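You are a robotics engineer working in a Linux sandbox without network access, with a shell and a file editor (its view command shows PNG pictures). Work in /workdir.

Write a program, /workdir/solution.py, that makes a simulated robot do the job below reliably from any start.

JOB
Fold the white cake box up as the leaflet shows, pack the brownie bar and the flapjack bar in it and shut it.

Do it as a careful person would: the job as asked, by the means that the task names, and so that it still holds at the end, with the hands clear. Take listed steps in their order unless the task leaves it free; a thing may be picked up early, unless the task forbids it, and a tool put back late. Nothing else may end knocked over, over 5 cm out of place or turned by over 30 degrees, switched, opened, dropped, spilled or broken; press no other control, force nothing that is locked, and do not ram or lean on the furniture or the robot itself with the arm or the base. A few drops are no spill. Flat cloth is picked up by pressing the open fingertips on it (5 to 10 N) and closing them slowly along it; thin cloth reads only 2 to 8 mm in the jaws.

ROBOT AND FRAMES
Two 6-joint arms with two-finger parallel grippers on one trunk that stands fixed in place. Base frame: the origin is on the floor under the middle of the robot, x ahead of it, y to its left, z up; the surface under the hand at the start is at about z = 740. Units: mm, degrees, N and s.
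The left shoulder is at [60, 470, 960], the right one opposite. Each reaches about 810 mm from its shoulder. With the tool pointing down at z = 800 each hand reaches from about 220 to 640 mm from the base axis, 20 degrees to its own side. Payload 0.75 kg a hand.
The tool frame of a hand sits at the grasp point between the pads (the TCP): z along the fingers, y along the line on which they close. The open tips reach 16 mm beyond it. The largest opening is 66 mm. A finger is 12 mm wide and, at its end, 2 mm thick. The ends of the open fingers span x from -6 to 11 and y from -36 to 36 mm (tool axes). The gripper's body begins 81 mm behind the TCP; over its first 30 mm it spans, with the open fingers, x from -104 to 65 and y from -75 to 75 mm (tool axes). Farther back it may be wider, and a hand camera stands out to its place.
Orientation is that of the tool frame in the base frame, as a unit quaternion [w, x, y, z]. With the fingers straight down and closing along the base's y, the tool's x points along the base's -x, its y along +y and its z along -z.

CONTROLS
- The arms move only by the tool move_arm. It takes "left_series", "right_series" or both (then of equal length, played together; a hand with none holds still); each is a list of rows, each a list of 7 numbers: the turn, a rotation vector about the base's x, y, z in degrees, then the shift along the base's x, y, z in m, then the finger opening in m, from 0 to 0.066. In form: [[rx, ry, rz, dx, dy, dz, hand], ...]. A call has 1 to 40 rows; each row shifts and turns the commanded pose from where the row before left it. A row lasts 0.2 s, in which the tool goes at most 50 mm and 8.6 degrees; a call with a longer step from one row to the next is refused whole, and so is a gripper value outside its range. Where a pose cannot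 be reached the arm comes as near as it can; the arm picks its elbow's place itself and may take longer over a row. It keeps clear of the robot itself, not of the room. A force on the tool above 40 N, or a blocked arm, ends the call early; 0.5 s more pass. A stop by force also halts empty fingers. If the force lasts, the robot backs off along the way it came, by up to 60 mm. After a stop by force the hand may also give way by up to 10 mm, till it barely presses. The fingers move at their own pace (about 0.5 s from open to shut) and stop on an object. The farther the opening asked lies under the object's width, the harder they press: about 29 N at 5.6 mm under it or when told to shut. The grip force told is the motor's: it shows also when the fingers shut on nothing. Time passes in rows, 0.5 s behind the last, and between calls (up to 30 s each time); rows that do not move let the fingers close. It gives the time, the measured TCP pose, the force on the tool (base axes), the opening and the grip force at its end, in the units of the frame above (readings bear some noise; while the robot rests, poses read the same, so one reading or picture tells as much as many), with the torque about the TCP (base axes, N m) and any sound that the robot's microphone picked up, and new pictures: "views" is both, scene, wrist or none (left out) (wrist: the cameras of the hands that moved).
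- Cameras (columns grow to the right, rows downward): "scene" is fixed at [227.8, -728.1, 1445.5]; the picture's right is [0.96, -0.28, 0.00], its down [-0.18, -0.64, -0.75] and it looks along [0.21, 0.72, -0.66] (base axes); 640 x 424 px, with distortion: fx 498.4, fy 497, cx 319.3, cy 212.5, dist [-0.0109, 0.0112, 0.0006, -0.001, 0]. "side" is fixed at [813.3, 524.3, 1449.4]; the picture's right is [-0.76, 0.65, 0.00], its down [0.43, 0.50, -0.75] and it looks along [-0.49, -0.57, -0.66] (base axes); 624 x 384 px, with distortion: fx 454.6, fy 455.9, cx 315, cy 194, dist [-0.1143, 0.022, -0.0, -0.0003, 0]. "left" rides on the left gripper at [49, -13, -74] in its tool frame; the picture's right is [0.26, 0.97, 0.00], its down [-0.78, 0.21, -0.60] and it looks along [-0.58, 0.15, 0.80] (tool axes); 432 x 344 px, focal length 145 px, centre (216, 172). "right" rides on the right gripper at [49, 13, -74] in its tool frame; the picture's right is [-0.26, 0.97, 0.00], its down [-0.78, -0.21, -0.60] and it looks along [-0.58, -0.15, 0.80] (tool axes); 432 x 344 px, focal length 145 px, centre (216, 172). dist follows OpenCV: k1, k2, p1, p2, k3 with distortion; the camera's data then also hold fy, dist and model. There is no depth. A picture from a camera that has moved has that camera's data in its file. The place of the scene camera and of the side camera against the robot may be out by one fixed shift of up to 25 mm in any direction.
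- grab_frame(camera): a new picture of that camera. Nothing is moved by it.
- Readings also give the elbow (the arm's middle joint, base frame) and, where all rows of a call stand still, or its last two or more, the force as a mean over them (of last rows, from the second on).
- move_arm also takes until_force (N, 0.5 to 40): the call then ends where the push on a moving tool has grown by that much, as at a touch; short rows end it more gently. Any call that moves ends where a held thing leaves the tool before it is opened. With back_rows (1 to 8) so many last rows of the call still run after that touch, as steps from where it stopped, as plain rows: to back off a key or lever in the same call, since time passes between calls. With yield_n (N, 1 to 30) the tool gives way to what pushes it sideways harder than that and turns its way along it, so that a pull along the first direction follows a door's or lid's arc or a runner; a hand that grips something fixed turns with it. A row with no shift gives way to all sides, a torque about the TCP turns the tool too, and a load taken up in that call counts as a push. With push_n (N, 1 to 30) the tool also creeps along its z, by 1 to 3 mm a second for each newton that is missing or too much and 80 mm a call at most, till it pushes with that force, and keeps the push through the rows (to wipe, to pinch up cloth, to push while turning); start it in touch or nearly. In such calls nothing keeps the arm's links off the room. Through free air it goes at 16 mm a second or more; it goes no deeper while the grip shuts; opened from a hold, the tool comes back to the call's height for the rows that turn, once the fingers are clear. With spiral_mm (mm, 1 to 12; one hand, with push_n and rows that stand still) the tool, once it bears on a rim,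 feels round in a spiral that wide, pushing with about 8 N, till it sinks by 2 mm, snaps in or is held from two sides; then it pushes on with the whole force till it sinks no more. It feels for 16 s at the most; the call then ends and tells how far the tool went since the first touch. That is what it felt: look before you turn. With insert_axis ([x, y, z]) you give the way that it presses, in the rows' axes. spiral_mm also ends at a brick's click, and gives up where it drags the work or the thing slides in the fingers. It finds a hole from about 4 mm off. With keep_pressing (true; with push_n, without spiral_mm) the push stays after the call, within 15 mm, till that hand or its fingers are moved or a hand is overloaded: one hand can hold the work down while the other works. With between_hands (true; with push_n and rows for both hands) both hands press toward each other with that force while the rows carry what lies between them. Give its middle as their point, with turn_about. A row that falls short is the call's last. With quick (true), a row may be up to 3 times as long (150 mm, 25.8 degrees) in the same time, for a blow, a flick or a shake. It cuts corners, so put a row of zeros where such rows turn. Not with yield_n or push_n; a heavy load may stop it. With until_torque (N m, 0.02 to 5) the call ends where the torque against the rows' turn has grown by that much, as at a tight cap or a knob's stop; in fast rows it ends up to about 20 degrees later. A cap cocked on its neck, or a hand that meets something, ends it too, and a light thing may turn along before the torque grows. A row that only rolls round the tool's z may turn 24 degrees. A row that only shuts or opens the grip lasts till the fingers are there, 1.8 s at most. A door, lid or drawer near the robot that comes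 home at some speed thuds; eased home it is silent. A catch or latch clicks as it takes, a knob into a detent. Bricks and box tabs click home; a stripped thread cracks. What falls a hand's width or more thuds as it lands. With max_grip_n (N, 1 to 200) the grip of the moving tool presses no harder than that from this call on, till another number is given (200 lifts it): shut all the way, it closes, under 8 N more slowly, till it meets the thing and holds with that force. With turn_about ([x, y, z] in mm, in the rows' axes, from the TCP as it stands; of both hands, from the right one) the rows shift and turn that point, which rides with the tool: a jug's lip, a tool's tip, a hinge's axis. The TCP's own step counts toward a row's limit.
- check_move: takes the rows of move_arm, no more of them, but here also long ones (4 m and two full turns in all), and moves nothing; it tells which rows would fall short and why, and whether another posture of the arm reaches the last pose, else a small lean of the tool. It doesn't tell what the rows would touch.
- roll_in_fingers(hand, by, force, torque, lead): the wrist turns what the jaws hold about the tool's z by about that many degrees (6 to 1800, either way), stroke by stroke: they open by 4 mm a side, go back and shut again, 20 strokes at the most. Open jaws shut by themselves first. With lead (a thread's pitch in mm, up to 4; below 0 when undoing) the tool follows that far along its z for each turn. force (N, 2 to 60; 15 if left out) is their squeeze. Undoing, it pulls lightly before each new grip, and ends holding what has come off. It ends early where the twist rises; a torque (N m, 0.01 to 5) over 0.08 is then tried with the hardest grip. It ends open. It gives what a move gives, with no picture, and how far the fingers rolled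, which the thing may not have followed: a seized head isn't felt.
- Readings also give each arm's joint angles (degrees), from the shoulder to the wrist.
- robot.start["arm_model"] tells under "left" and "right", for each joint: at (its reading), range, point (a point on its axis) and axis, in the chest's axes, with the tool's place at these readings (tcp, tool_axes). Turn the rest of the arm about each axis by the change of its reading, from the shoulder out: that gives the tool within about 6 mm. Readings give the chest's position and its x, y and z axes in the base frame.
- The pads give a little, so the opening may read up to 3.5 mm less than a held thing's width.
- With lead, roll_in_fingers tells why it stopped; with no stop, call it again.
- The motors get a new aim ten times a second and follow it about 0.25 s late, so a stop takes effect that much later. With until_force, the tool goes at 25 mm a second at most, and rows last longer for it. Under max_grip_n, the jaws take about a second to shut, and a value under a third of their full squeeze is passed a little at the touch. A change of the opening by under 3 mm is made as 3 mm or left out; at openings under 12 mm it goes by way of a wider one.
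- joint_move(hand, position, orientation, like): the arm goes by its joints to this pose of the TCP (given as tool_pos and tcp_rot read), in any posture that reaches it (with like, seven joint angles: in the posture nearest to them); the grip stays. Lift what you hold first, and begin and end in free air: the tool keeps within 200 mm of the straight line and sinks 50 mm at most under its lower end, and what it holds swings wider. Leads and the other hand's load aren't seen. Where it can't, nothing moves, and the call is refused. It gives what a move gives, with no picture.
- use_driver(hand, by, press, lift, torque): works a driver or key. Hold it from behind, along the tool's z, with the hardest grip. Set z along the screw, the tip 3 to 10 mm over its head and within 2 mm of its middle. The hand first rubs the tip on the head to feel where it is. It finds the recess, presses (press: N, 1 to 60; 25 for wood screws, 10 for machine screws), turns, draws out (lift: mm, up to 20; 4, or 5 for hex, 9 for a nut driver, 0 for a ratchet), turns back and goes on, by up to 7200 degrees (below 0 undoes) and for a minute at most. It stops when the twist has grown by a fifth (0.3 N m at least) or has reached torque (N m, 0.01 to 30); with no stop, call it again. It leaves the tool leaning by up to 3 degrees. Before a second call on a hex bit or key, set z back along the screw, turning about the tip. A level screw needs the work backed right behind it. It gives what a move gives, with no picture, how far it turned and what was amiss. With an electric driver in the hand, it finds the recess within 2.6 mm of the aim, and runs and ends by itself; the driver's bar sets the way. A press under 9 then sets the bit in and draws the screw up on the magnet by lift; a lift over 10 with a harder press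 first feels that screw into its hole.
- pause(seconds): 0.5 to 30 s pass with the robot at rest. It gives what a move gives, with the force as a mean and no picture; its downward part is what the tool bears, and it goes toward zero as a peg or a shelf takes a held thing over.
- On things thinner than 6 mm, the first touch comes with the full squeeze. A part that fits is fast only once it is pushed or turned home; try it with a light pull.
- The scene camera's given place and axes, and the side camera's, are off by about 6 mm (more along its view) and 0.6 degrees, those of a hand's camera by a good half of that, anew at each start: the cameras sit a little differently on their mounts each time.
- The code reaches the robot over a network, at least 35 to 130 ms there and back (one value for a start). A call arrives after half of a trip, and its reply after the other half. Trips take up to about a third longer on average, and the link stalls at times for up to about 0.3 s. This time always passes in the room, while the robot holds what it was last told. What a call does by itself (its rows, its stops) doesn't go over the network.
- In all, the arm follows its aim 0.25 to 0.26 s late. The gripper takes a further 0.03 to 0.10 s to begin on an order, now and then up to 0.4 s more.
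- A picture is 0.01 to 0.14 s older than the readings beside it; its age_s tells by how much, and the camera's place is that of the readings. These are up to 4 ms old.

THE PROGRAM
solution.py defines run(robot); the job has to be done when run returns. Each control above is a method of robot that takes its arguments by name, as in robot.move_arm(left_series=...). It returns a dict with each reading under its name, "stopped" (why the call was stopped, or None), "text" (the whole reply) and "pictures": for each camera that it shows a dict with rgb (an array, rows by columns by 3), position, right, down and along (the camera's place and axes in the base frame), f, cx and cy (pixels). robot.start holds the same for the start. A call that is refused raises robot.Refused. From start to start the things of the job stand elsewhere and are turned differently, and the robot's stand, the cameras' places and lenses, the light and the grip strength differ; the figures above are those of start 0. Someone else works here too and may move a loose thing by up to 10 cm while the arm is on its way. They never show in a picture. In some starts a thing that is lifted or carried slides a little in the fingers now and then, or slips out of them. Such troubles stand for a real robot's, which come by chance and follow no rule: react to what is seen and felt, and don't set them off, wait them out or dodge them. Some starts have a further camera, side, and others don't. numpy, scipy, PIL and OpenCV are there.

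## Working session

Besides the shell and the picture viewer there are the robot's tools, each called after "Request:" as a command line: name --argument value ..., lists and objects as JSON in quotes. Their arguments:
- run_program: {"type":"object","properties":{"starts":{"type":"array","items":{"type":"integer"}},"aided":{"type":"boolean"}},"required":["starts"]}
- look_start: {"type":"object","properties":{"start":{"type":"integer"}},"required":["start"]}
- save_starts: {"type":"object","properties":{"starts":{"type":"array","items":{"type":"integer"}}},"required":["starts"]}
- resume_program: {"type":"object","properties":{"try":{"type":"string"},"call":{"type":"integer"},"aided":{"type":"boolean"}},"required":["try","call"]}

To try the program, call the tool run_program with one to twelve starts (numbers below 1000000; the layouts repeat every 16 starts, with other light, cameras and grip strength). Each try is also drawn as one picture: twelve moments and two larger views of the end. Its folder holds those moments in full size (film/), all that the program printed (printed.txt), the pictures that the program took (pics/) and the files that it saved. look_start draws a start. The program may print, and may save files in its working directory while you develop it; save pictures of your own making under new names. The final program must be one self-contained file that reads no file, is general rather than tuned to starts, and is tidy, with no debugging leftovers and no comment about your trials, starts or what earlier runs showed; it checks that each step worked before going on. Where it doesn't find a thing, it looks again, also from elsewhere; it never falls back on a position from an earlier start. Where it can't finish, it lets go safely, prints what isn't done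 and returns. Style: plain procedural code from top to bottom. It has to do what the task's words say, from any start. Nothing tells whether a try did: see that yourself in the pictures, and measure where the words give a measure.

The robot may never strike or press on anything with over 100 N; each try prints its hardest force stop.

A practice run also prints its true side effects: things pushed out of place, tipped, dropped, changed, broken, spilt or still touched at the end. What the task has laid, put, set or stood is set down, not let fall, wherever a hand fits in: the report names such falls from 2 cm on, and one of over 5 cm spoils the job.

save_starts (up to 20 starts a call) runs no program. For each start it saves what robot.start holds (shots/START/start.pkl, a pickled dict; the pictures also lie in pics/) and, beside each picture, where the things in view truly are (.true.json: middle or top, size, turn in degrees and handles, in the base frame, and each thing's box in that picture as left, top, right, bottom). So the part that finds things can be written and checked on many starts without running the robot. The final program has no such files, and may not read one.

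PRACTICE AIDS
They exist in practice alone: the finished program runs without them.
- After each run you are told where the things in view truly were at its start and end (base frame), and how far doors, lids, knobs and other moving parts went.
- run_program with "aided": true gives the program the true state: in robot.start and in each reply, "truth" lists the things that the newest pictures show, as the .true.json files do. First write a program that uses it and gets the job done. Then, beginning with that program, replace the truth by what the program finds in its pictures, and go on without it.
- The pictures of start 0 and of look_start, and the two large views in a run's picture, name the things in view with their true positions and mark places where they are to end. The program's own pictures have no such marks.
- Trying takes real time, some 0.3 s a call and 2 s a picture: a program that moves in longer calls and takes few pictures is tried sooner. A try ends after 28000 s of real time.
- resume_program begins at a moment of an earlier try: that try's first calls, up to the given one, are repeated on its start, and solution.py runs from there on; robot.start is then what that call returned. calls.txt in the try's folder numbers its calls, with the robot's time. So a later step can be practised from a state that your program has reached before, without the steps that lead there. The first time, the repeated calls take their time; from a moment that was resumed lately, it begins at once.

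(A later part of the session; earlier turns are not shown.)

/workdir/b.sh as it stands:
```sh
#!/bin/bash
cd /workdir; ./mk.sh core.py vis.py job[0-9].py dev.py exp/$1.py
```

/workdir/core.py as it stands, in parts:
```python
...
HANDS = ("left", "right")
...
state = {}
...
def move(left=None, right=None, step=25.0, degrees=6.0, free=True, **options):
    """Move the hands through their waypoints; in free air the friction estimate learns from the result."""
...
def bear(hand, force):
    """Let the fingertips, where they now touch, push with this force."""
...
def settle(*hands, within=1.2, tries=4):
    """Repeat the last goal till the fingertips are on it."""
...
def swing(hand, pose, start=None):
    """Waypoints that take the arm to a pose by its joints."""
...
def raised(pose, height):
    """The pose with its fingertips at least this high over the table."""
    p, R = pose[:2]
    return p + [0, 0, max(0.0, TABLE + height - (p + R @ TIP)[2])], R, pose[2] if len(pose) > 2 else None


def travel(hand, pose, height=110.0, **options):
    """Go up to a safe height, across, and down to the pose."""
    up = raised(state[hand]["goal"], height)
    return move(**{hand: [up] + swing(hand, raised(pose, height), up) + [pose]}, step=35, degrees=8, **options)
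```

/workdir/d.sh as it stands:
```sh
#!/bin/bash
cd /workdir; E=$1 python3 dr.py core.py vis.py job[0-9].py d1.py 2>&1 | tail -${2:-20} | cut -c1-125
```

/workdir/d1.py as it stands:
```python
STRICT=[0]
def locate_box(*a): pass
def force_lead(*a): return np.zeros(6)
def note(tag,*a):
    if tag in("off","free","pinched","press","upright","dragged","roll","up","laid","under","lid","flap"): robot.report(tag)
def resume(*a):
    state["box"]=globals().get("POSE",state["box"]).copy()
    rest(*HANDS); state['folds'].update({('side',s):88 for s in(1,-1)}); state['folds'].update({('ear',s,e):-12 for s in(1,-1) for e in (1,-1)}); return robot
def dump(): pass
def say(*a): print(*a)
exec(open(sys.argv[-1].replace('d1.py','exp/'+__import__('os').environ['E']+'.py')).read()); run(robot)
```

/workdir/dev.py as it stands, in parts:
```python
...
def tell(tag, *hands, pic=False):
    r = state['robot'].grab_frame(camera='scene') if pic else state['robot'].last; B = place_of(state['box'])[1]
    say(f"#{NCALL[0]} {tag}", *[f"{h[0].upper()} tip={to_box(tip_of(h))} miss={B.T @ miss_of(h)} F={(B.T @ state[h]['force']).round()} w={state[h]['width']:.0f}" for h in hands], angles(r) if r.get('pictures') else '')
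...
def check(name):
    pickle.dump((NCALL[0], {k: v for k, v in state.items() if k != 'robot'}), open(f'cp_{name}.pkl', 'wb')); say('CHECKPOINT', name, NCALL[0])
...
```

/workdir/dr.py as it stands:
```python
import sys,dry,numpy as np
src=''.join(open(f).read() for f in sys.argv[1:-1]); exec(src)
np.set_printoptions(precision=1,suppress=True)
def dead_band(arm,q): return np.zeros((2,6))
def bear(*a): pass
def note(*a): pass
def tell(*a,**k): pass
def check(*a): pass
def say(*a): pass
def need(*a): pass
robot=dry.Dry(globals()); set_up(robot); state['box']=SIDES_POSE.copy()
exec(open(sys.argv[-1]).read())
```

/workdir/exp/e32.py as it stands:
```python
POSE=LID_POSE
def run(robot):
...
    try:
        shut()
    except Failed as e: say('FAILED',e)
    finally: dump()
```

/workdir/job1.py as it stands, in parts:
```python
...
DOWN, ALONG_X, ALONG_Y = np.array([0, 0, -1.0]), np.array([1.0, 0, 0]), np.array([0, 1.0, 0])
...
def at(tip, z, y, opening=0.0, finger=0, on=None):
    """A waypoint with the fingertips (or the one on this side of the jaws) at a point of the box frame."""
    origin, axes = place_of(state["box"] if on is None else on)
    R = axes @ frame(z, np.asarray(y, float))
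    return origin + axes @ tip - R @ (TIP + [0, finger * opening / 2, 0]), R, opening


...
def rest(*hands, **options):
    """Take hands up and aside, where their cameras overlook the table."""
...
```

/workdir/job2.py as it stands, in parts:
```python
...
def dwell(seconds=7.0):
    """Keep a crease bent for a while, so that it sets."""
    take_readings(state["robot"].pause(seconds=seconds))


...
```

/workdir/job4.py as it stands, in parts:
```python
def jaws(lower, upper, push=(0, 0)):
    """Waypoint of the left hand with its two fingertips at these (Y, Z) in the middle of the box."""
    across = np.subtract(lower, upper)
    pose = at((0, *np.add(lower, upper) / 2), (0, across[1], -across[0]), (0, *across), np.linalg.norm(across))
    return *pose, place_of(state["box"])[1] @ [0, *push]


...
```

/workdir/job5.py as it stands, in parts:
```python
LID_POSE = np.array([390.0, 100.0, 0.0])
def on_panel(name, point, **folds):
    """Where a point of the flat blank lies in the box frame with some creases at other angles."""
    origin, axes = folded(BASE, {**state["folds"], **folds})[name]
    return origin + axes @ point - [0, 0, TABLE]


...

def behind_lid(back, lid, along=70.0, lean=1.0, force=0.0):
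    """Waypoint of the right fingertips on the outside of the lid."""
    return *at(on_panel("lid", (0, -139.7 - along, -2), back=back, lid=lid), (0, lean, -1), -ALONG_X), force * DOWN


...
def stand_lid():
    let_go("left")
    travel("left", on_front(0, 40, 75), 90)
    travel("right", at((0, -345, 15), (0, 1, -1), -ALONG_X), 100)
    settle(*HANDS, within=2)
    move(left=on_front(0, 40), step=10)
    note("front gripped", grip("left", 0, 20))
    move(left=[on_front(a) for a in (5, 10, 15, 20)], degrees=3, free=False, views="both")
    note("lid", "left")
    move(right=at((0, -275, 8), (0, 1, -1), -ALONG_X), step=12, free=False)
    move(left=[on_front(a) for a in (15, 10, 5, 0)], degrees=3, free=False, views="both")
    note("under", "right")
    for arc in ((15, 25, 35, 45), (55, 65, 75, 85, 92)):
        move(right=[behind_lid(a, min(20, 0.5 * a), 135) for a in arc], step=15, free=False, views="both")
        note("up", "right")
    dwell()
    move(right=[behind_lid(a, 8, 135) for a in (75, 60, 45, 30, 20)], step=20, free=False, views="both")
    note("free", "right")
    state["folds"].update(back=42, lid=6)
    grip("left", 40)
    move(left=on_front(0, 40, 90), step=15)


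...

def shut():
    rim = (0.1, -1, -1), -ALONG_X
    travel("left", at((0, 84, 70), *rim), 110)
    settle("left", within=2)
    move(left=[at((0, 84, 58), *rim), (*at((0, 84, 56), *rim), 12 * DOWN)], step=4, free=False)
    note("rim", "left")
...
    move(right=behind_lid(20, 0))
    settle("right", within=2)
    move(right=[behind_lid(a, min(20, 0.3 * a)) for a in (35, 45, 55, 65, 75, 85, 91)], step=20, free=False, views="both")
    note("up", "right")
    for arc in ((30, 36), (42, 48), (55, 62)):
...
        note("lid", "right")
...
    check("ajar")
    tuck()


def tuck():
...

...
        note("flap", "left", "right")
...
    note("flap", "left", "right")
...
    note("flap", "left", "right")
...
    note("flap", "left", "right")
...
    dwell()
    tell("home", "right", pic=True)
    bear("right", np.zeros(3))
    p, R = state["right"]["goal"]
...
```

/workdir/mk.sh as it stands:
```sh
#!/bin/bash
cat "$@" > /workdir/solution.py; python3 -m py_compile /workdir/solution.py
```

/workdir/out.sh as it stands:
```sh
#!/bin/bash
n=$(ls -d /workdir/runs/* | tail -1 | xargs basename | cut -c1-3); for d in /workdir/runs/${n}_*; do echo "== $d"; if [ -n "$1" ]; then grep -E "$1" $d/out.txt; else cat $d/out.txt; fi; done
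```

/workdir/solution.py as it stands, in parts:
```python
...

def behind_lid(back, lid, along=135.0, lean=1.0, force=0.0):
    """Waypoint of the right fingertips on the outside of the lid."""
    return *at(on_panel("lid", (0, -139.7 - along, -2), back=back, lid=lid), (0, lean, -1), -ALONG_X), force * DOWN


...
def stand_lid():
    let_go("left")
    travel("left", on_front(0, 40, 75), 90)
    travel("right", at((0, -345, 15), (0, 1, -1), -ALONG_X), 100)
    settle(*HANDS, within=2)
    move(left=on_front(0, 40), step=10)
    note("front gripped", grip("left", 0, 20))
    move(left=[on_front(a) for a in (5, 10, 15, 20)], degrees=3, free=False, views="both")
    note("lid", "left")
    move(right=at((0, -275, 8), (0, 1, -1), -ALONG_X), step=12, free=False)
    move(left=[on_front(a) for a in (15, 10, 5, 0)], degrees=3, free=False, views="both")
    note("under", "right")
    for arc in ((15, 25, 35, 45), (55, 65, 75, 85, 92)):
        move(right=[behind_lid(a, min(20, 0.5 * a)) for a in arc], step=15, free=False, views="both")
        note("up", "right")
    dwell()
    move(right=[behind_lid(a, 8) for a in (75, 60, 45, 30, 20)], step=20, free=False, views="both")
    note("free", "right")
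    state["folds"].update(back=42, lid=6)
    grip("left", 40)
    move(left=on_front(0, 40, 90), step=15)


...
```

Request:
resume_program --try "053_start13" --call 421 --aided true

```text
start 13: the program ran to its end; ended at 1029 s after 81 calls; force stops 0; side effects: cake box lid is still touched; picture: runs/057_start13/film.png
truly, at the start (base frame, mm): white cake box middle [364.0, -102.0, 742.0], turned 156.0 degrees; brownie bar middle [355.0, 180.0, 749.0], turned 138.0 degrees; white cake box inside top [363.0, -104.0, 743.0], turned 156.0 degrees; flapjack bar middle [493.0, 163.0, 749.0], turned 89.0 degrees; white cake box back wall middle [318.0, -206.0, 742.0], turned to -0.0 degrees (shut 90.0, open 0.0); white cake box right side middle [264.0, -59.0, 742.0], turned to 0.0 degrees (shut 90.0, open 0.0); white cake box right back ear middle [220.0, -162.0, 742.0], turned to 0.0 degrees (shut 90.0, open 0.0); white cake box left side middle [463.0, -146.0, 742.0], turned to -0.0 degrees (shut 90.0, open 0.0); white cake box front wall middle [409.0, 2.0, 742.0], turned to -0.0 degrees (shut 90.0, open 0.0); white cake box left back ear middle [418.0, -249.0, 742.0], turned to 0.0 degrees (shut 90.0, open 0.0); white cake box right front ear middle [310.0, 44.0, 742.0], turned to -0.0 degrees (shut 90.0, open 0.0); white cake box wall top middle [421.0, 29.0, 742.0], turned to 0.0 degrees (shut 90.0, open 0.0); white cake box lid middle [275.0, -305.0, 741.0], turned to 0.0 degrees (shut 90.0, open 0.0); white cake box left front ear middle [508.0, -42.0, 742.0], turned to 0.0 degrees (shut 90.0, open 0.0); white cake box right lid wing middle [184.0, -269.0, 742.0], turned to 0.0 degrees (shut 90.0, open 0.0); white cake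 box inner wall middle [433.0, 56.0, 742.0], turned to 0.0 degrees (shut 90.0, open 0.0)
truly, at the end (base frame, mm): white cake box middle [392.0, 101.0, 741.0], turned 180.0 degrees; brownie bar middle [393.0, 126.0, 752.0], turned 90.0 degrees; white cake box lid flap middle [393.0, 172.0, 879.0], turned to 20.2 degrees (shut 90.0, open 0.0); white cake box lid middle [392.0, 80.0, 835.0], turned to 66.1 degrees (shut 90.0, open 0.0); white cake box wall top middle [393.0, 185.0, 795.0], turned to 88.6 degrees (shut 90.0, open 0.0); white cake box front wall middle [393.0, 188.0, 768.0], turned to 89.5 degrees (shut 90.0, open 0.0); white cake box inner wall middle [393.0, 181.0, 769.0], turned to 90.6 degrees (shut 90.0, open 0.0); white cake box right lid wing middle [318.0, 94.0, 819.0], turned to 97.2 degrees (shut 90.0, open 0.0); white cake box left lid wing middle [465.0, 93.0, 819.0], turned to 101.0 degrees (shut 90.0, open 0.0); white cake box right side middle [311.0, 102.0, 768.0], turned to 90.3 degrees (shut 90.0, open 0.0); white cake box left side middle [474.0, 101.0, 768.0], turned to 89.9 degrees (shut 90.0, open 0.0); white cake box back wall middle [392.0, 12.0, 768.0], turned to 84.1 degrees (shut 90.0, open 0.0); white cake box right back ear middle [340.0, 18.0, 768.0], turned to 89.3 degrees (shut 90.0, open 0.0); white cake box left back ear middle [444.0, 17.0, 768.0], turned to 89.3 degrees (shut 90.0, open 0.0); leaflet middle [663.0, -145.0, 873.0], turned -78.0 degrees
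truly, parts that move: white cake box back wall turns from 90 (shut) to 0 (open) degrees: -0 at the start, -0 to 90.5 on the way, 84.1 at the end; white cake box right side turns from 90 (shut) to 0 (open) degrees: 0 at the start, 0 to 90.3 on the way, 90.3 at the end; white cake box right back ear turns from 90 (shut) to 0 (open) degrees: 0 at the start, 0 to 90 on the way, 89.3 at the end; white cake box left side turns from 90 (shut) to 0 (open) degrees: -0 at the start, -0 to 89.9 on the way, 89.9 at the end; white cake box front wall turns from 90 (shut) to 0 (open) degrees: -0 at the start, -0 to 90.5 on the way, 89.5 at the end; white cake box left back ear turns from 90 (shut) to 0 (open) degrees: 0 at the start, 0 to 90 on the way, 89.3 at the end; white cake box right front ear turns from 90 (shut) to 0 (open) degrees: -0 at the start, -0 to -0 on the way, -0 at the end; white cake box wall top turns from 90 (shut) to 0 (open) degrees: 0 at the start, 0 to 89.7 on the way, 88.6 at the end
```

```bash
cd /workdir && ./out.sh
```

```text
== /workdir/runs/057_start13
#428 over R tip=[  -4.3 -277.1   39. ] miss=[-4.3  1.8 -2.8] F=[-6. -6.  3.] w=26 dbox [-0.6  2.1  0.1] tilt 1 RS=90 LS=90 RBE=88 LBE=88 FW=90 WT=89 IW=90 BW=1 RW=97 LW=101 LF=118
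#429 free R tip=[  -0.7 -327.6   65.7] miss=[-0.7  0.1 -1.4] F=[11.  5. -7.] w=25 dbox [-0.6  2.1  0.1] tilt 1 LF=69
CHECKPOINT flap 429
#437 front gripped 8.50
#438 lid L tip=[-0.6 91.1 24.8] miss=[-0.6 -1.1 -0.3] F=[10. -7. -7.] w=8 dbox [-0.6  6.1 -0.9] tilt 19 IW=91
#440 under R tip=[  -1.2 -271.9    8.6] miss=[-1.2  3.1  0.6] F=[-9. -6.  6.] w=0 dbox [1.4 0.1 0.1] BW=16 LID=3
#441 up R tip=[  -4.8 -184.4  158.6] miss=[-4.8 -0.  -1.3] F=[-11.  -9.   1.] w=0 dbox [1.4 0.1 0.1] BW=55 LID=9
#442 up R tip=[ -3.7 -38.4 179.2] miss=[-3.7 -0.9 -1.8] F=[-13. -16.  -1.] w=0 dbox [1.4 0.1 0.1] RBE=90 LBE=90 BW=90 LID=23
#444 free R tip=[   0.7 -256.9   80.9] miss=[0.7 0.4 0.9] F=[3. 2. 5.] w=0 dbox [ 1.4 -0.9  0.1] RBE=88 LBE=88 BW=42 LID=9
CHECKPOINT stood 446
#449 bar brownie 0.67 [476. 295.  80.] [475. 295.  80.] (0, 0)
#452 gripped 41.50 7.90
#455 set down 40.50
#457 packed True
#458 packed L tip=[-0.1 22.3 82. ] miss=[-0.1  0.3  2. ] F=[-0.  0. -8.] w=55 dbox [ 1.4 -0.9  0.1] 
#461 bar flapjack 0.69 [330. 292.  89.] [331. 292.  89.] (0, 0)
#464 gripped 44.20 5.80
#466 set down 44.20
#468 packed True
#469 packed L tip=[ -0.4 -40.2  81.6] miss=[-0.4 -0.2  1.6] F=[-1. -0. -8.] w=55 dbox [ 1.4 -0.9  0.1] 
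CHECKPOINT packed 469
#473 rim L tip=[-1.5 84.4 56.8] miss=[-1.5  0.4  0.8] F=[-2.  3. 15.] w=0 
#479 up R tip=[ -1.5 -43.6 179.5] miss=[-1.5 -2.9 -2.3] F=[-13. -15.   0.] w=0 dbox [ 1.4 -0.9  0.1] RBE=90 LBE=90 BW=90 LID=21
#480 lid R tip=[ -0.4 -10.9 162.8] miss=[-0.4 -3.6 -1.6] F=[-15. -20.  -1.] w=0 dbox [ 1.4 -0.9  0.1] LID=36
#481 lid R tip=[ -0.2  10.5 143.4] miss=[-0.2 -3.3 -2.3] F=[-16. -23.  -1.] w=0 dbox [ 1.4 -0.9  0.1] LID=48
#482 lid R tip=[ -0.2  29.1 118. ] miss=[-0.2 -3.8 -0.9] F=[-18. -25.   0.] w=0 dbox [ 1.4 -0.9  0.1] LID=62
CHECKPOINT ajar 482
#484 lid R tip=[ -0.1  36.9 102.8] miss=[-0.1 -3.  -1.1] F=[-18. -25.   1.] w=0 dbox [ 1.4 -0.9  0.1] LID=70
#485 flap L tip=[-1.2 90.3 93.8] miss=[-1.2 -0.1  0.6] F=[-7.  5.  4.] w=0 R tip=[ -0.2  37.3 103. ] miss=[-0.2 -2.6 -0.9] F=[-16. -22.   1.] w=0 dbox [ 1.4 -0.9  0.1] 
#486 flap L tip=[-1.2 85.6 88. ] miss=[-1.2  0.3  0.3] F=[-8.  6.  5.] w=0 R tip=[ -0.6  37.7 102.8] miss=[-0.6 -2.1 -1.1] F=[-13. -19.   2.] w=0 dbox [ 1.4 -0.9  0.1] LF=70
#487 flap L tip=[-0.8 80.  84.8] miss=[-0.8  0.9  1.2] F=[-8.  7.  5.] w=0 R tip=[ -0.7  37.9 102.8] miss=[-0.7 -2.  -1.1] F=[-12. -18.   1.] w=0 dbox [ 1.4 -0.9  0.1] BW=86 LID=75 LF=76
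#488 flap L tip=[-0.3 75.3 82.1] miss=[-0.3  1.6  0.7] F=[-7.  7.  5.] w=0 R tip=[ -0.7  38.  102.8] miss=[-0.7 -1.9 -1.1] F=[-11. -16.   2.] w=0 dbox [ 1.4 -2.9  0.1] LF=83
#489 flap L tip=[ 0.6 69.3 81.7] miss=[0.6 0.6 1.5] F=[-6.  7.  5.] w=0 R tip=[ -0.8  38.  102.8] miss=[-0.8 -1.9 -1.1] F=[-10. -14.   2.] w=0 dbox [ 1.4 -7.9  0.1] LF=85
#490 flap L tip=[ 1.2 71.2 72.6] miss=[1.2 1.3 0.6] F=[-2.  3.  6.] w=0 R tip=[ 0.2 41.  98. ] miss=[ 0.2 -2.   2.9] F=[-18. -27.   4.] w=0 dbox [ 1.4 -9.9  0.1] LID=78 LF=83
#491 flap L tip=[ 4.1 74.8 65.1] miss=[4.1 4.3 1.4] F=[-2.  4.  6.] w=0 R tip=[ 0.8 43.7 98.6] miss=[ 0.8 -1.3 10.3] F=[-11. -18.   9.] w=0 dbox [ 1.4 -9.9  0.1] BW=88 LID=76 LF=85
#492 flap L tip=[  3.1 140.6  90.7] miss=[3.1 0.6 0.7] F=[ 9. -3. -8.] w=0 R tip=[ 0.9 44.5 98.7] miss=[ 0.9 -0.5 10.4] F=[ -9. -15.   7.] w=0 dbox [ 1.4 -9.9  0.1] 
#495 home R tip=[ 0.  45.4 62.2] miss=[ 0.  -2.9  4.2] F=[ 9. 14.  7.] w=0 dbox [ 2.4 -2.9  0.1] FW=90 LID=91 LF=1
#497 off R tip=[-1.2 41.3 70.3] miss=[-0.9 -2.5  1.2] F=[-3. -4. -7.] w=0 dbox [ 2.4 -3.9  0.1] FW=90 BW=88 LID=88 LF=20
#498 off R tip=[-0.2 41.7 77.1] miss=[ 0.1 -2.1  2. ] F=[ 5.  7. -6.] w=0 dbox [ 2.4 -3.9  0.1] LID=85
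#499 off R tip=[-1.4 41.4 85. ] miss=[-1.1 -2.4  0. ] F=[-2. -2. -6.] w=0 dbox [ 2.4 -3.9  0.1] LID=82
#500 off R tip=[ -0.6  42.4 131.8] miss=[-0.3 -1.5  6.7] F=[-5. -8. -6.] w=0 dbox [ 2.4 -3.9  0.1] BW=84 LID=68
#502 later R tip=[ -0.6  43.2 137.9] miss=[-0.3 -0.7 12.9] F=[ 6.  7. -1.] w=0 dbox [ 2.4 -3.9  0.1] LID=66
```

```bash
cd /workdir && cat dry.py | head -70 && python3 - <<'E'
s=open('job5.py').read()
i=s.index('def shut():')
s=s[:i]+'''def shut():
    rim = (0.1, -1, -1), -ALONG_X
    travel("left", at((0, 84, 70), *rim), 110)
    settle("left", within=2)
    move(left=[at((0, 84, 58), *rim), (*at((0, 84, 56), *rim), 12 * DOWN)], step=4, free=False)
    note("rim", "left")
    travel("right", behind_lid(20, 0, 120), 120)
    move(right=behind_lid(20, 0))
    settle("right", within=2)
    move(right=[behind_lid(a, min(20, 0.3 * a)) for a in (35, 45, 55, 65, 75, 85, 91)], step=20, free=False, views="both")
    note("up", "right")
    for arc in ((30, 36), (42, 48), (55, 62)):
        move(right=[behind_lid(91, a) for a in arc], step=8, free=False, views="both")
        note("lid", "right")
    move(left=[at((0, 84, 58), *rim), at((0, 90, 62), *rim), at((0, 150, 90), *rim), at((0, 150, 150), *rim)], step=12, free=False)
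    check("ajar")
    tuck()


def tuck():
    def corner(lid, flap, gap=0.0, shift=(0, 0)):
        lower = on_panel("flap", (0, -334, -gap), back=89, lid=lid, flap=flap)
        return jaws(lower[1:] + shift, on_panel("lid", (0, -278, -gap), back=89, lid=lid)[1:])

    move(left=swing("left", corner(58, 60, 12)), step=20)
    settle("left", within=1.5)
    tell("over", "left", "right", pic=True)
    for lid, flap in ((66, 60), (67, 76), (67, 90), (67, 103), (67, 116), (72, 116), (77, 116)):
        move(left=corner(lid, flap), step=3, degrees=3, free=False, views="both")
        note("flap", "left", "right")
    move(right=behind_lid(90, 76), step=3, free=False, views="both")
    note("flap", "left", "right")
    move(left=[corner(77, 95, 0, (0, 2)), corner(77, 70, 2, (0, 2))], step=3, degrees=3, free=False, views="both")
    note("flap", "left", "right")
    move(left=raised(corner(66, 60, 12), 160), step=12, free=False, views="both")
    note("flap", "left", "right")
    move(right=[behind_lid(90, 90, force=8), behind_lid(90, 90, force=18)], step=3, free=False)
    dwell()
    tell("home", "right", pic=True)
    bear("right", np.zeros(3))
    p, R = state["right"]["goal"]
    for up in (4, 10, 20, 60):
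        move(right=(p + [0, 0, up], R, None), step=3, free=False, views="both")
        tell("off", "right")
    dwell(20)
    tell("later", "right", pic=True)
'''
s=s.replace('def behind_lid(back, lid, along=135.0,','def behind_lid(back, lid, along=70.0,')
s=s.replace('behind_lid(a, min(20, 0.5 * a))','behind_lid(a, min(20, 0.5 * a), 135)').replace('behind_lid(a, 8)','behind_lid(a, 8, 135)')
open('job5.py','w').write(s)
open('exp/e32.py','w').write('''POSE=LID_POSE
def run(robot):
    robot=resume(robot,'057_start13/cp_packed.pkl'); STRICT[0]=4
    try:
        shut()
    except Failed as e: say('FAILED',e)
    finally: dump()
''')
E
./d.sh e32 22
```

```text
# offline kinematic stand-in for the robot, with a rough clearance model
import pickle,sys,numpy as np
def hand_balls(p,R,w):
    B=[]
    for s in(-1,1):
        for z,r in((13,3),(5,6),(-8,9),(-25,13),(-45,17),(-68,21)): B.append((3,s*(w/2+r),z,r))
    for y in range(-60,61,20): B.append((0,y,-97,20))
    for y in(-14,14): B+=[(50,y,-84,19),(30,y,-100,16),(-92,y,-115,22),(-60,y,-115,16)]
    for z in(-125,-160,-200): B.append((0,0,z,36))
    B=np.array(B,float); return p+B[:,:3]@R.T,B[:,3]
def balls(g,hand,q=None,w=None):
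    arm=g['state'][hand]; q=arm['q'] if q is None else q; p,R=g['true_pose'](arm,q); P=g['forward'](arm,q)[2]
    c,r=hand_balls(p,R,arm['opening'] if w is None else w); t=np.linspace(0,1,7)[:,None]
    return np.vstack([c,P[2]+t*(P[4]-P[2])]),np.r_[r,np.full(7,36.)]
def gap(a,b): return (np.linalg.norm(a[0][:,None]-b[0][None],axis=2)-a[1][:,None]-b[1][None]).min()
def room(b):
    c,r=b; body=np.arange(len(r))>=12
    plate=(np.hypot(np.maximum(c[:,0]-190,0),np.maximum(c[:,2]-835,0))-r).min()
    leaf=(np.maximum((545-c[:,0])*.81+(c[:,2]-740)*.59,c[:,2]-1005)-r).min()
    return plate,leaf,(c[body,2]-740-r[body]).min()
class Dry:
    class Refused(Exception): pass
    def __init__(s,g,st=10):
        s.g=g; s.start=pickle.load(open(f'/workdir/shots/{st}/start.pkl','rb')); s.q=None; s.t=0; s.reset(); s.extra=None
    def reset(s): s.worst=np.full(5,999.); s.q5=999; s.q6=0; s.q3=999; s.q4=0; s.F=0; s.Fv=0
    def report(s,tag):
        print(f'{tag:28s} t={s.t:.0f} hands {s.worst[0]:.0f} plate {s.worst[1]:.0f} leaf {s.worst[2]:.0f} table {s.worst[3]:.0f} extra {s.worst[4]:.0f} q3>{s.q3:.0f} |q4|<{s.q4:.0f} q5>{s.q5:.0f} |q6|<{s.q6:.0f} F {s.F:.0f} {s.Fv}'); s.reset()
    def move_arm(s,left_series=None,right_series=None,**k):
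        g=s.g; S=g['state']
        if s.q is None: s.q={h:S[h]['aim'].copy() for h in g['HANDS']}; s.w={h:66. for h in g['HANDS']}
        ser={h:v for h,v in(('left',left_series),('right',right_series)) if v}; n=len(list(ser.values())[0]); s.t+=n*.2+.6; assert n<=40
        cmd={h:g['forward'](S[h],s.q[h])[:2] for h in ser}
        for i in range(n):
            for h,rows in ser.items():
                r=np.array(rows[i]); assert np.linalg.norm(r[:3])<=8.6 and np.linalg.norm(r[3:6])<=.05
                q0=s.q[h].copy(); cmd[h]=(cmd[h][0]+r[3:6]*1000,g['turn'](np.radians(r[:3]))@cmd[h][1]); s.q[h],e=g['inverse'](S[h],*cmd[h],s.q[h]); s.w[h]=r[6]*1000
                p,R,P,A=g['forward'](S[h],s.q[h]); J=np.vstack([np.cross(A,p-P).T/1000,A.T]); tq=g['gravity'](S[h],s.q[h])
                F=np.linalg.solve(J.T,-np.sign(s.q[h]-q0)*np.radians([0.18,0.45+0.1*abs(tq[1]),0.55,0.2,0.27,0.25])*g['STIFFNESS'])[:3]
                if p[2]<800 and np.linalg.norm(F)>s.F: s.F=np.linalg.norm(F); s.Fv=F.round()
                if e>1: print("SHORT",h,e)
                d=np.degrees(s.q[h]); s.q5=min(s.q5,d[4]); s.q6=max(s.q6,abs(d[5])); s.q3=min(s.q3,d[2]); s.q4=max(s.q4,abs(d[3]))
            b={h:balls(g,h,s.q[h],s.w[h]) for h in s.q}
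            for h in ser: s.worst=np.minimum(s.worst,[gap(b['left'],b['right']),*room(b[h]),s.extra(b[h]) if s.extra else 999])
        return s.reply()
    def reply(s):
        g=s.g; r={'stopped':None,'text':'','pictures':{}}
        for h in s.q:
            p,R=g['forward'](g['state'][h],s.q[h])[:2]; x,y,z,w=g['Rotation'].from_matrix(R).as_quat()
            r.update({h+'_tool_pos':p,h+'_tcp_rot':[w,x,y,z],h+'_joint angles':np.insert(np.degrees(s.q[h]),2,0),h+'_width':s.w[h],h+'_wrist_force':[0,0,0],h+'_grip_force':0})
        return r
    def pause(s,seconds): s.t+=seconds; return s.reply()
    def grab_frame(s,camera): return {'pictures':{}}
up                           t=21 hands 159 plate 116 leaf 129 table 58 extra 999 q3>71 |q4|<83 q5>37 |q6|<126 F 24 [-15. -13
lid                          t=22 hands 140 plate 152 leaf 172 table 131 extra 999 q3>80 |q4|<53 q5>36 |q6|<80 F 0 0
lid                          t=24 hands 126 plate 147 leaf 166 table 122 extra 999 q3>77 |q4|<52 q5>36 |q6|<78 F 0 0
lid                          t=25 hands 112 plate 140 leaf 158 table 108 extra 999 q3>75 |q4|<52 q5>35 |q6|<77 F 0 0
flap                         t=37 hands 1 plate 117 leaf 145 table 59 extra 999 q3>86 |q4|<83 q5>39 |q6|<60 F 0 0
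flap                         t=39 hands 35 plate 164 leaf 159 table 173 extra 999 q3>98 |q4|<21 q5>47 |q6|<33 F 0 0
flap                         t=40 hands 55 plate 159 leaf 152 table 156 extra 999 q3>105 |q4|<34 q5>42 |q6|<18 F 0 0
flap                         t=42 hands 63 plate 154 leaf 145 table 140 extra 999 q3>109 |q4|<49 q5>40 |q6|<6 F 0 0
flap                         t=43 hands 63 plate 150 leaf 137 table 123 extra 999 q3>112 |q4|<65 q5>41 |q6|<23 F 0 0
flap                         t=45 hands 63 plate 143 leaf 124 table 100 extra 999 q3>115 |q4|<75 q5>42 |q6|<35 F 0 0
flap                         t=47 hands 65 plate 137 leaf 111 table 77 extra 999 q3>117 |q4|<84 q5>45 |q6|<46 F 0 0
flap                         t=49 hands 64 plate 133 leaf 150 table 94 extra 999 q3>73 |q4|<53 q5>34 |q6|<78 F 0 0
flap                         t=52 hands 60 plate 138 leaf 114 table 82 extra 999 q3>108 |q4|<81 q5>38 |q6|<42 F 0 0
flap                         t=54 hands 27 plate 157 leaf 150 table 158 extra 999 q3>92 |q4|<25 q5>43 |q6|<37 F 0 0
```

```bash
cd /workdir && python3 - <<'E'
s=open('job5.py').read()
s=s.replace('''    move(left=swing("left", corner(58, 60, 12)), step=20)
''','''    p, R, opening, _ = corner(69, 70, 8)
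    move(left=swing("left", (p - 25 * R[:, 2], R, opening)), right=behind_lid(91, 65), step=20)
''')
s=s.replace('((66, 60), (67, 76), (67, 90), (67, 103), (67, 116), (72, 116), (77, 116))','((69, 70), (69, 82), (69, 93), (69, 104), (69, 116), (73, 116), (77, 116))')
s=s.replace('raised(corner(66, 60, 12), 160)','raised(corner(77, 70, 10), 140)')
open('job5.py','w').write(s)
E
./d.sh e32 11; ./b.sh e32
```

```text
lid                          t=25 hands 112 plate 140 leaf 158 table 108 extra 999 q3>75 |q4|<52 q5>35 |q6|<77 F 0 0
flap                         t=36 hands 48 plate 117 leaf 145 table 59 extra 999 q3>74 |q4|<83 q5>35 |q6|<77 F 0 0
flap                         t=37 hands 52 plate 159 leaf 152 table 157 extra 999 q3>104 |q4|<30 q5>43 |q6|<21 F 0 0
flap                         t=39 hands 62 plate 155 leaf 146 table 144 extra 999 q3>108 |q4|<42 q5>40 |q6|<9 F 0 0
flap                         t=40 hands 63 plate 151 leaf 140 table 130 extra 999 q3>111 |q4|<55 q5>40 |q6|<13 F 0 0
flap                         t=42 hands 63 plate 147 leaf 132 table 114 extra 999 q3>113 |q4|<69 q5>41 |q6|<28 F 0 0
flap                         t=43 hands 63 plate 141 leaf 122 table 95 extra 999 q3>116 |q4|<77 q5>43 |q6|<38 F 0 0
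flap                         t=45 hands 65 plate 137 leaf 111 table 77 extra 999 q3>117 |q4|<84 q5>45 |q6|<46 F 0 0
flap                         t=46 hands 64 plate 133 leaf 150 table 94 extra 999 q3>73 |q4|<53 q5>34 |q6|<78 F 0 0
flap                         t=49 hands 60 plate 138 leaf 114 table 82 extra 999 q3>108 |q4|<81 q5>38 |q6|<42 F 0 0
flap                         t=51 hands 61 plate 156 leaf 149 table 154 extra 999 q3>106 |q4|<29 q5>42 |q6|<15 F 0 0
```

Request:
resume_program --try "057_start13" --call 469 --aided true

```text
start 13: the program ran to its end; ended at 1033 s after 34 calls; force stops 0; side effects: none; picture: runs/058_start13/film.png
truly, at the start (base frame, mm): white cake box middle [364.0, -102.0, 742.0], turned 156.0 degrees; brownie bar middle [355.0, 180.0, 749.0], turned 138.0 degrees; white cake box inside top [363.0, -104.0, 743.0], turned 156.0 degrees; flapjack bar middle [493.0, 163.0, 749.0], turned 89.0 degrees; white cake box back wall middle [318.0, -206.0, 742.0], turned to -0.0 degrees (shut 90.0, open 0.0); white cake box right side middle [264.0, -59.0, 742.0], turned to 0.0 degrees (shut 90.0, open 0.0); white cake box right back ear middle [220.0, -162.0, 742.0], turned to 0.0 degrees (shut 90.0, open 0.0); white cake box left side middle [463.0, -146.0, 742.0], turned to -0.0 degrees (shut 90.0, open 0.0); white cake box front wall middle [409.0, 2.0, 742.0], turned to -0.0 degrees (shut 90.0, open 0.0); white cake box left back ear middle [418.0, -249.0, 742.0], turned to 0.0 degrees (shut 90.0, open 0.0); white cake box right front ear middle [310.0, 44.0, 742.0], turned to -0.0 degrees (shut 90.0, open 0.0); white cake box wall top middle [421.0, 29.0, 742.0], turned to 0.0 degrees (shut 90.0,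 open 0.0); white cake box lid middle [275.0, -305.0, 741.0], turned to 0.0 degrees (shut 90.0, open 0.0); white cake box left front ear middle [508.0, -42.0, 742.0], turned to 0.0 degrees (shut 90.0, open 0.0); white cake box right lid wing middle [184.0, -269.0, 742.0], turned to 0.0 degrees (shut 90.0, open 0.0); white cake box inner wall middle [433.0, 56.0, 742.0], turned to 0.0 degrees (shut 90.0, open 0.0)
truly, at the end (base frame, mm): white cake box middle [390.0, 96.0, 741.0], turned 180.0 degrees; brownie bar middle [391.0, 122.0, 752.0], turned 90.0 degrees; white cake box inside top [390.0, 94.0, 743.0], turned 180.0 degrees; white cake box lid middle [390.0, 89.0, 791.0], turned to 94.5 degrees (shut 90.0, open 0.0); white cake box wall top middle [391.0, 180.0, 795.0], turned to 88.5 degrees (shut 90.0, open 0.0); white cake box right lid wing middle [316.0, 92.0, 771.0], turned to 97.0 degrees (shut 90.0, open 0.0); white cake box inner wall middle [391.0, 176.0, 769.0], turned to 90.7 degrees (shut 90.0, open 0.0); white cake box front wall middle [391.0, 183.0, 768.0], turned to 89.5 degrees (shut 90.0, open 0.0); white cake box left lid wing middle [464.0, 91.0, 771.0], turned to 100.4 degrees (shut 90.0, open 0.0); white cake box back wall middle [390.0, 8.0, 768.0], turned to 87.8 degrees (shut 90.0, open 0.0); white cake box lid flap middle [391.0, 171.0, 766.0], turned to 85.3 degrees (shut 90.0, open 0.0); white cake box right side middle [309.0, 96.0, 768.0], turned to 90.3 degrees (shut 90.0, open 0.0); white cake box right back ear middle [338.0, 13.0, 768.0], turned to 89.5 degrees (shut 90.0, open 0.0); white cake box left side middle [472.0, 96.0, 768.0], turned to 89.9 degrees (shut 90.0, open 0.0); white cake box left back ear middle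 [442.0, 12.0, 768.0], turned to 89.5 degrees (shut 90.0, open 0.0); leaflet middle [663.0, -145.0, 873.0], turned -78.0 degrees
truly, parts that move: white cake box back wall turns from 90 (shut) to 0 (open) degrees: -0 at the start, -0 to 90.5 on the way, 87.8 at the end; white cake box right side turns from 90 (shut) to 0 (open) degrees: 0 at the start, 0 to 90.3 on the way, 90.3 at the end; white cake box right back ear turns from 90 (shut) to 0 (open) degrees: 0 at the start, 0 to 90 on the way, 89.5 at the end; white cake box left side turns from 90 (shut) to 0 (open) degrees: -0 at the start, -0 to 89.9 on the way, 89.9 at the end; white cake box front wall turns from 90 (shut) to 0 (open) degrees: -0 at the start, -0 to 90.2 on the way, 89.5 at the end; white cake box left back ear turns from 90 (shut) to 0 (open) degrees: 0 at the start, 0 to 90 on the way, 89.5 at the end; white cake box right front ear turns from 90 (shut) to 0 (open) degrees: -0 at the start, -0 to -0 on the way, -0 at the end; white cake box wall top turns from 90 (shut) to 0 (open) degrees: 0 at the start, 0 to 89.7 on the way, 88.5 at the end
```

```bash
cd /workdir && ./out.sh
```

```text
== /workdir/runs/058_start13
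#473 rim L tip=[-0.8 84.2 56.6] miss=[-0.8  0.2  0.6] F=[ 2.  1. 16.] w=0 
#476 up R tip=[  0.6 -66.7 119.5] miss=[ 0.6 -2.8 -1.6] F=[-12. -14.   1.] w=0 dbox [ 1.4 -0.9  0.1] RS=90 LS=90 RBE=90 LBE=90 FW=90 WT=89 IW=91 BW=90 LID=21 RW=97 LW=101 LF=69
#477 lid R tip=[  1.4 -50.5 111.8] miss=[ 1.4 -4.1 -0.7] F=[ -9. -14.   3.] w=0 dbox [ 1.4 -0.9  0.1] LID=35
#478 lid R tip=[  1.3 -39.  102.1] miss=[ 1.3 -3.8 -1. ] F=[-10. -15.   4.] w=0 dbox [ 1.4 -0.9  0.1] LID=47
#479 lid R tip=[  0.9 -28.4  88.6] miss=[ 0.9 -3.4 -0.8] F=[-10. -15.   4.] w=0 dbox [ 1.4 -0.9  0.1] LID=63
CHECKPOINT ajar 480
#483 over L tip=[  1.3  71.3 131.7] miss=[ 1.3 -0.1  0.7] F=[-1.  2.  3.] w=57 R tip=[  0.3 -24.8  87.2] miss=[ 0.3 -1.6  1. ] F=[-6. -9.  5.] w=0 dbox [0.4 1.1 0.1] LID=65
#484 flap L tip=[  0.5  61.4 102.2] miss=[ 0.5 -1.4  1.5] F=[ 2. -0.  7.] w=48 R tip=[ -0.7 -23.7  87. ] miss=[-0.7 -0.5  0.8] F=[-5. -7.  3.] w=0 dbox [0.4 2.1 0.1] BW=89 LID=68 LF=73
#485 flap L tip=[  0.5  58.7 101. ] miss=[ 0.5 -1.6  2.4] F=[10. -9. -3.] w=45 R tip=[ -0.8 -23.6  86.9] miss=[-0.8 -0.4  0.8] F=[-5. -7.  2.] w=0 dbox [0.4 1.1 0.1] BW=87 LID=71 LF=79
#486 flap L tip=[ 1.5 56.7 98.3] miss=[ 1.5 -1.   1.1] F=[ 1. -1.  6.] w=41 R tip=[ -0.8 -23.5  86.7] miss=[-0.8 -0.3  0.5] F=[-4. -5.  4.] w=0 dbox [1.4 0.1 0.1] BW=86 LID=73 LF=84
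#487 flap L tip=[ 2.6 54.1 98.2] miss=[ 2.6 -0.7  1.8] F=[ 1. -1.  5.] w=37 R tip=[ -0.8 -23.4  86.6] miss=[-0.8 -0.2  0.5] F=[-4. -6.  4.] w=0 dbox [ 1.4 -2.9  0.1] LF=90
#488 flap L tip=[ 2.  51.8 96.8] miss=[2.  0.2 0.7] F=[-1.  1.  5.] w=33 R tip=[ -0.8 -23.3  86.5] miss=[-0.8 -0.1  0.3] F=[-4. -6.  4.] w=0 dbox [ 1.4 -4.9  0.1] LF=98
#489 flap L tip=[ 2.  53.4 88.2] miss=[ 2.  -0.7  1.9] F=[ 2. -0.  5.] w=33 R tip=[ -0.6 -23.2  86.5] miss=[-0.6  0.   0.3] F=[-3. -6.  3.] w=0 dbox [ 1.4 -5.9  0.1] LID=76
#490 flap L tip=[ 1.6 55.3 76.9] miss=[ 1.6 -0.7  0.5] F=[ 0. -0.  5.] w=33 R tip=[ -0.7 -23.2  86.3] miss=[-0.7  0.   0.1] F=[-3. -5.  4.] w=0 dbox [ 0.4 -8.9  0.1] BW=86 LID=80 LF=94
#491 flap L tip=[ 1.4 55.6 76.4] miss=[ 1.4 -0.4  0. ] F=[ 1. -1.  5.] w=33 R tip=[ -0.9 -20.6  74.7] miss=[-0.9 -0.9 -0.2] F=[-11. -15.   5.] w=0 dbox [ 0.4 -8.9  0.1] LID=82 LF=92
#492 flap L tip=[-0.5 68.1 81.9] miss=[-0.5 -0.2  0.1] F=[ 0.  1. -9.] w=49 R tip=[ -0.9 -20.   74.8] miss=[-0.9 -0.3 -0.1] F=[ -8. -12.   5.] w=0 dbox [ 0.4 -8.9  0.1] 
#493 flap L tip=[ -1.1  69.7 141.1] miss=[-1.1 -1.   1.1] F=[ 6. -3. -5.] w=59 R tip=[ -0.9 -19.5  74.9] miss=[-0.9  0.1  0.1] F=[ -7. -10.   6.] w=0 dbox [ 0.4 -8.9  0.1] 
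#496 home R tip=[ -3.3 -17.2  56.7] miss=[-3.3 -0.5 -1.3] F=[ 5.  7. 22.] w=0 dbox [ 0.4 -8.9  0.1] BW=88 LID=95 LF=85
#498 off R tip=[ -1.9 -17.   63.7] miss=[ 1.  -0.1  2.6] F=[ 5.  6. -7.] w=0 dbox [ 0.4 -8.9  0.1] 
#499 off R tip=[ -1.5 -15.8  71.9] miss=[1.4 1.  4.8] F=[11. 15. -8.] w=0 dbox [ 0.4 -8.9  0.1] 
#500 off R tip=[ -1.8 -15.9  80.7] miss=[1.2 0.9 3.6] F=[-1. -0. -7.] w=0 dbox [ 0.4 -8.9  0.1] 
#501 off R tip=[ -1.3 -17.2 121.1] miss=[ 1.6 -0.4  4. ] F=[ 1.  2. -7.] w=0 dbox [ 0.4 -8.9  0.1] 
#503 later R tip=[ -0.8 -15.  129.8] miss=[ 2.1  1.8 12.6] F=[ 4.  5. -5.] w=0 dbox [ 0.4 -8.9  0.1] 
```

```bash
cd /workdir && python3 - <<'E'
s=open('job5.py').read()
i=s.index('    for lid, flap in ((69, 70)')
s=s[:i]+'''    move(left=corner(69, 70), step=5, free=False)
    back = (0, 1, -1), -ALONG_X
    move(right=[behind_lid(91, 55), at((0, -104, 72), *back), at((0, -102, 36), *back), at((0, -91, 36), *back)], step=10, free=False, views="both")
    note("flap", "left", "right")
    for lid, flap in ((69, 82), (69, 93), (69, 104), (69, 116), (73, 116), (77, 116)):
        move(left=corner(lid, flap), step=3, degrees=3, free=False, views="both")
        note("flap", "left", "right")
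    move(left=[jaws((82, 62), (46, 84)), jaws((83, 61), (48, 72)), jaws((82.5, 59), (50, 59))], step=3, degrees=3, free=False, views="both")
    note("flap", "left", "right")
    move(left=jaws((82.5, 55), (50, 55), (0, -12)), step=3, free=False)
    dwell()
    tell("home", "left", pic=True)
    move(left=[jaws((82.5, 58), (50, 58)), jaws((82.5, 100), (50, 100))], right=[at((0, -105, 40), *back), at((0, -130, 80), *back)], step=8, free=False, views="both")
    note("flap", "left", "right")
    rest(*HANDS)
    dwell(20)
    tell("later", "right", pic=True)
'''
open('job5.py','w').write(s)
open('exp/e33.py','w').write('''POSE=LID_POSE
def run(robot):
    robot=resume(robot,'058_start13/cp_ajar.pkl'); STRICT[0]=4
    try:
        tuck()
    except Failed as e: say('FAILED',e)
    finally: dump()
''')
E
./d.sh e32 9; ./b.sh e33
```

```text
flap                         t=39 hands 48 plate 117 leaf 127 table 55 extra 999 q3>74 |q4|<83 q5>32 |q6|<106 F 30 [-17. -21.
flap                         t=41 hands 120 plate 159 leaf 152 table 157 extra 999 q3>104 |q4|<30 q5>43 |q6|<21 F 0 0
flap                         t=42 hands 133 plate 155 leaf 146 table 144 extra 999 q3>108 |q4|<42 q5>40 |q6|<9 F 0 0
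flap                         t=43 hands 140 plate 151 leaf 140 table 130 extra 999 q3>111 |q4|<55 q5>40 |q6|<13 F 0 0
flap                         t=45 hands 145 plate 147 leaf 132 table 114 extra 999 q3>113 |q4|<69 q5>41 |q6|<28 F 0 0
flap                         t=46 hands 145 plate 141 leaf 122 table 95 extra 999 q3>116 |q4|<77 q5>43 |q6|<38 F 0 0
flap                         t=48 hands 144 plate 137 leaf 111 table 77 extra 999 q3>117 |q4|<84 q5>45 |q6|<46 F 0 0
flap                         t=53 hands 83 plate 138 leaf 114 table 82 extra 999 q3>94 |q4|<81 q5>38 |q6|<42 F 0 0
flap                         t=63 hands 83 plate 122 leaf 128 table 57 extra 999 q3>92 |q4|<73 q5>32 |q6|<106 F 29 [ 17.  20.
```

Request:
resume_program --try "058_start13" --call 480 --aided true

```text
start 13: the program ran to its end; ended at 1032 s after 19 calls; force stops 0; side effects: none; picture: runs/059_start13/film.png
truly, at the start (base frame, mm): white cake box middle [364.0, -102.0, 742.0], turned 156.0 degrees; brownie bar middle [355.0, 180.0, 749.0], turned 138.0 degrees; white cake box inside top [363.0, -104.0, 743.0], turned 156.0 degrees; flapjack bar middle [493.0, 163.0, 749.0], turned 89.0 degrees; white cake box back wall middle [318.0, -206.0, 742.0], turned to -0.0 degrees (shut 90.0, open 0.0); white cake box right side middle [264.0, -59.0, 742.0], turned to 0.0 degrees (shut 90.0, open 0.0); white cake box right back ear middle [220.0, -162.0, 742.0], turned to 0.0 degrees (shut 90.0, open 0.0); white cake box left side middle [463.0, -146.0, 742.0], turned to -0.0 degrees (shut 90.0, open 0.0); white cake box front wall middle [409.0, 2.0, 742.0], turned to -0.0 degrees (shut 90.0, open 0.0); white cake box left back ear middle [418.0, -249.0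, 742.0], turned to 0.0 degrees (shut 90.0, open 0.0); white cake box right front ear middle [310.0, 44.0, 742.0], turned to -0.0 degrees (shut 90.0, open 0.0); white cake box wall top middle [421.0, 29.0, 742.0], turned to 0.0 degrees (shut 90.0, open 0.0); white cake box lid middle [275.0, -305.0, 741.0], turned to 0.0 degrees (shut 90.0, open 0.0); white cake box left front ear middle [508.0, -42.0, 742.0], turned to 0.0 degrees (shut 90.0, open 0.0); white cake box right lid wing middle [184.0, -269.0, 742.0], turned to 0.0 degrees (shut 90.0, open 0.0); white cake box inner wall middle [433.0, 56.0, 742.0], turned to 0.0 degrees (shut 90.0, open 0.0)
truly, at the end (base frame, mm): white cake box middle [391.0, 107.0, 741.0], turned 180.0 degrees; brownie bar middle [391.0, 130.0, 752.0], turned 90.0 degrees; white cake box inside top [391.0, 106.0, 743.0], turned 180.0 degrees; white cake box wall top middle [391.0, 191.0, 795.0], turned to 89.1 degrees (shut 90.0, open 0.0); white cake box front wall middle [391.0, 194.0, 768.0], turned to 89.5 degrees (shut 90.0, open 0.0); white cake box lid flap middle [391.0, 183.0, 773.0], turned to 87.6 degrees (shut 90.0, open 0.0); white cake box inner wall middle [391.0, 187.0, 768.0], turned to 90.2 degrees (shut 90.0, open 0.0); white cake box lid middle [391.0, 100.0, 795.0], turned to 92.1 degrees (shut 90.0, open 0.0); white cake box right lid wing middle [316.0, 104.0, 774.0], turned to 97.2 degrees (shut 90.0, open 0.0); white cake box right side middle [309.0, 108.0, 768.0], turned to 90.3 degrees (shut 90.0, open 0.0); white cake box left side middle [472.0, 107.0, 768.0], turned to 89.9 degrees (shut 90.0, open 0.0); white cake box right back ear middle [338.0, 24.0, 768.0], turned to 89.5 degrees (shut 90.0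, open 0.0); white cake box back wall middle [390.0, 20.0, 768.0], turned to 87.6 degrees (shut 90.0, open 0.0); leaflet middle [663.0, -145.0, 873.0], turned -78.0 degrees
truly, parts that move: white cake box back wall turns from 90 (shut) to 0 (open) degrees: -0 at the start, -0 to 90.5 on the way, 87.6 at the end; white cake box right side turns from 90 (shut) to 0 (open) degrees: 0 at the start, 0 to 90.3 on the way, 90.3 at the end; white cake box right back ear turns from 90 (shut) to 0 (open) degrees: 0 at the start, 0 to 90 on the way, 89.5 at the end; white cake box left side turns from 90 (shut) to 0 (open) degrees: -0 at the start, -0 to 89.9 on the way, 89.9 at the end; white cake box front wall turns from 90 (shut) to 0 (open) degrees: -0 at the start, -0 to 90.1 on the way, 89.5 at the end; white cake box left back ear turns from 90 (shut) to 0 (open) degrees: 0 at the start, 0 to 90 on the way, 89.6 at the end; white cake box right front ear turns from 90 (shut) to 0 (open) degrees: -0 at the start, -0 to 89.7 on the way, 89.6 at the end; white cake box wall top turns from 90 (shut) to 0 (open) degrees: 0 at the start, 0 to 90.3 on the way, 89.1 at the end
```

```bash
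cd /workdir && ./out.sh
```

```text
== /workdir/runs/059_start13
#483 over L tip=[  1.2  71.7 131.1] miss=[1.2 0.3 0. ] F=[-4.  2.  2.] w=57 R tip=[  0.4 -24.6  87.1] miss=[ 0.4 -1.4  0.9] F=[ -6. -10.   5.] w=0 dbox [0.4 1.1 0.1] RS=90 LS=90 RBE=90 LBE=90 FW=90 WT=89 IW=91 BW=90 LID=65 RW=97 LW=101 LF=69
#485 flap L tip=[  0.5  62.  101.8] miss=[ 0.5 -0.8  1.2] F=[-0.  1.  5.] w=48 R tip=[ -1.2 -93.3  33. ] miss=[-1.2 -2.3 -3. ] F=[-10. -13.   6.] w=0 dbox [0.4 1.1 0.1] RFE=90 BW=89 LID=68 LF=72
#486 flap L tip=[  1.3  59.8 100.2] miss=[ 1.3 -0.5  1.6] F=[10. -7. -3.] w=44 R tip=[ -1.  -92.9  33.2] miss=[-1.  -1.9 -2.8] F=[ -7. -10.   5.] w=0 dbox [0.4 1.1 0.1] LF=82
#487 flap L tip=[ 1.4 57.7 98.7] miss=[1.4 0.  1.4] F=[ 2. -0.  5.] w=41 R tip=[ -0.6 -92.8  33.2] miss=[-0.6 -1.8 -2.8] F=[ -8. -10.   5.] w=0 dbox [1.4 2.1 0.1] LF=94
#488 flap L tip=[ 2.  55.5 98. ] miss=[2.  0.7 1.5] F=[2. 0. 6.] w=36 R tip=[ -0.4 -92.7  33.5] miss=[-0.4 -1.7 -2.5] F=[-7. -8.  5.] w=0 dbox [1.4 2.1 0.1] LF=104
#489 flap L tip=[ 2.8 52.9 97.3] miss=[2.8 1.3 1.1] F=[2. 1. 4.] w=33 R tip=[  0.  -92.8  33.4] miss=[ 0.  -1.8 -2.6] F=[-6. -9.  5.] w=0 dbox [1.4 2.1 0.1] LF=115
#490 flap L tip=[ 3.  54.9 87.3] miss=[3.  0.8 1. ] F=[0. 0. 6.] w=33 R tip=[  0.4 -92.7  33.2] miss=[ 0.4 -1.7 -2.8] F=[-5. -8.  4.] w=0 dbox [1.4 2.1 0.1] LID=72
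#491 flap L tip=[ 3.2 56.8 77. ] miss=[3.2 0.8 0.6] F=[2. 0. 4.] w=33 R tip=[  0.6 -92.7  33.1] miss=[ 0.6 -1.7 -2.9] F=[-6. -7.  4.] w=0 dbox [1.4 2.1 0.1] LID=77 LF=116
#492 flap L tip=[ 0.2 64.3 60.7] miss=[ 0.2 -1.9  1.7] F=[-8. 10.  1.] w=32 R tip=[  0.5 -92.1  32.9] miss=[ 0.5 -1.1 -3.1] F=[-4. -5.  3.] w=0 dbox [1.4 2.1 0.1] LID=89 LF=91
#495 home L tip=[-1.1 65.5 55.6] miss=[-1.1 -0.8  0.6] F=[ 3. -2. 18.] w=32 dbox [1.4 2.1 0.1] WT=90 LID=91 LF=88
#496 flap L tip=[ -0.7  65.  100.4] miss=[-0.7 -1.2  0.4] F=[-0. -1. -9.] w=32 R tip=[   3.6 -130.3   83.2] miss=[ 3.6 -0.3  3.2] F=[10. 11. -7.] w=0 dbox [1.4 2.1 0.1] WT=89 BW=88 LID=92
#499 later R tip=[ -60.5 -407.   229.6] miss=[-1.3 -2.1 -0.4] F=[ 4.  3. -2.] w=66 dbox [1.4 2.1 0.1] 
```

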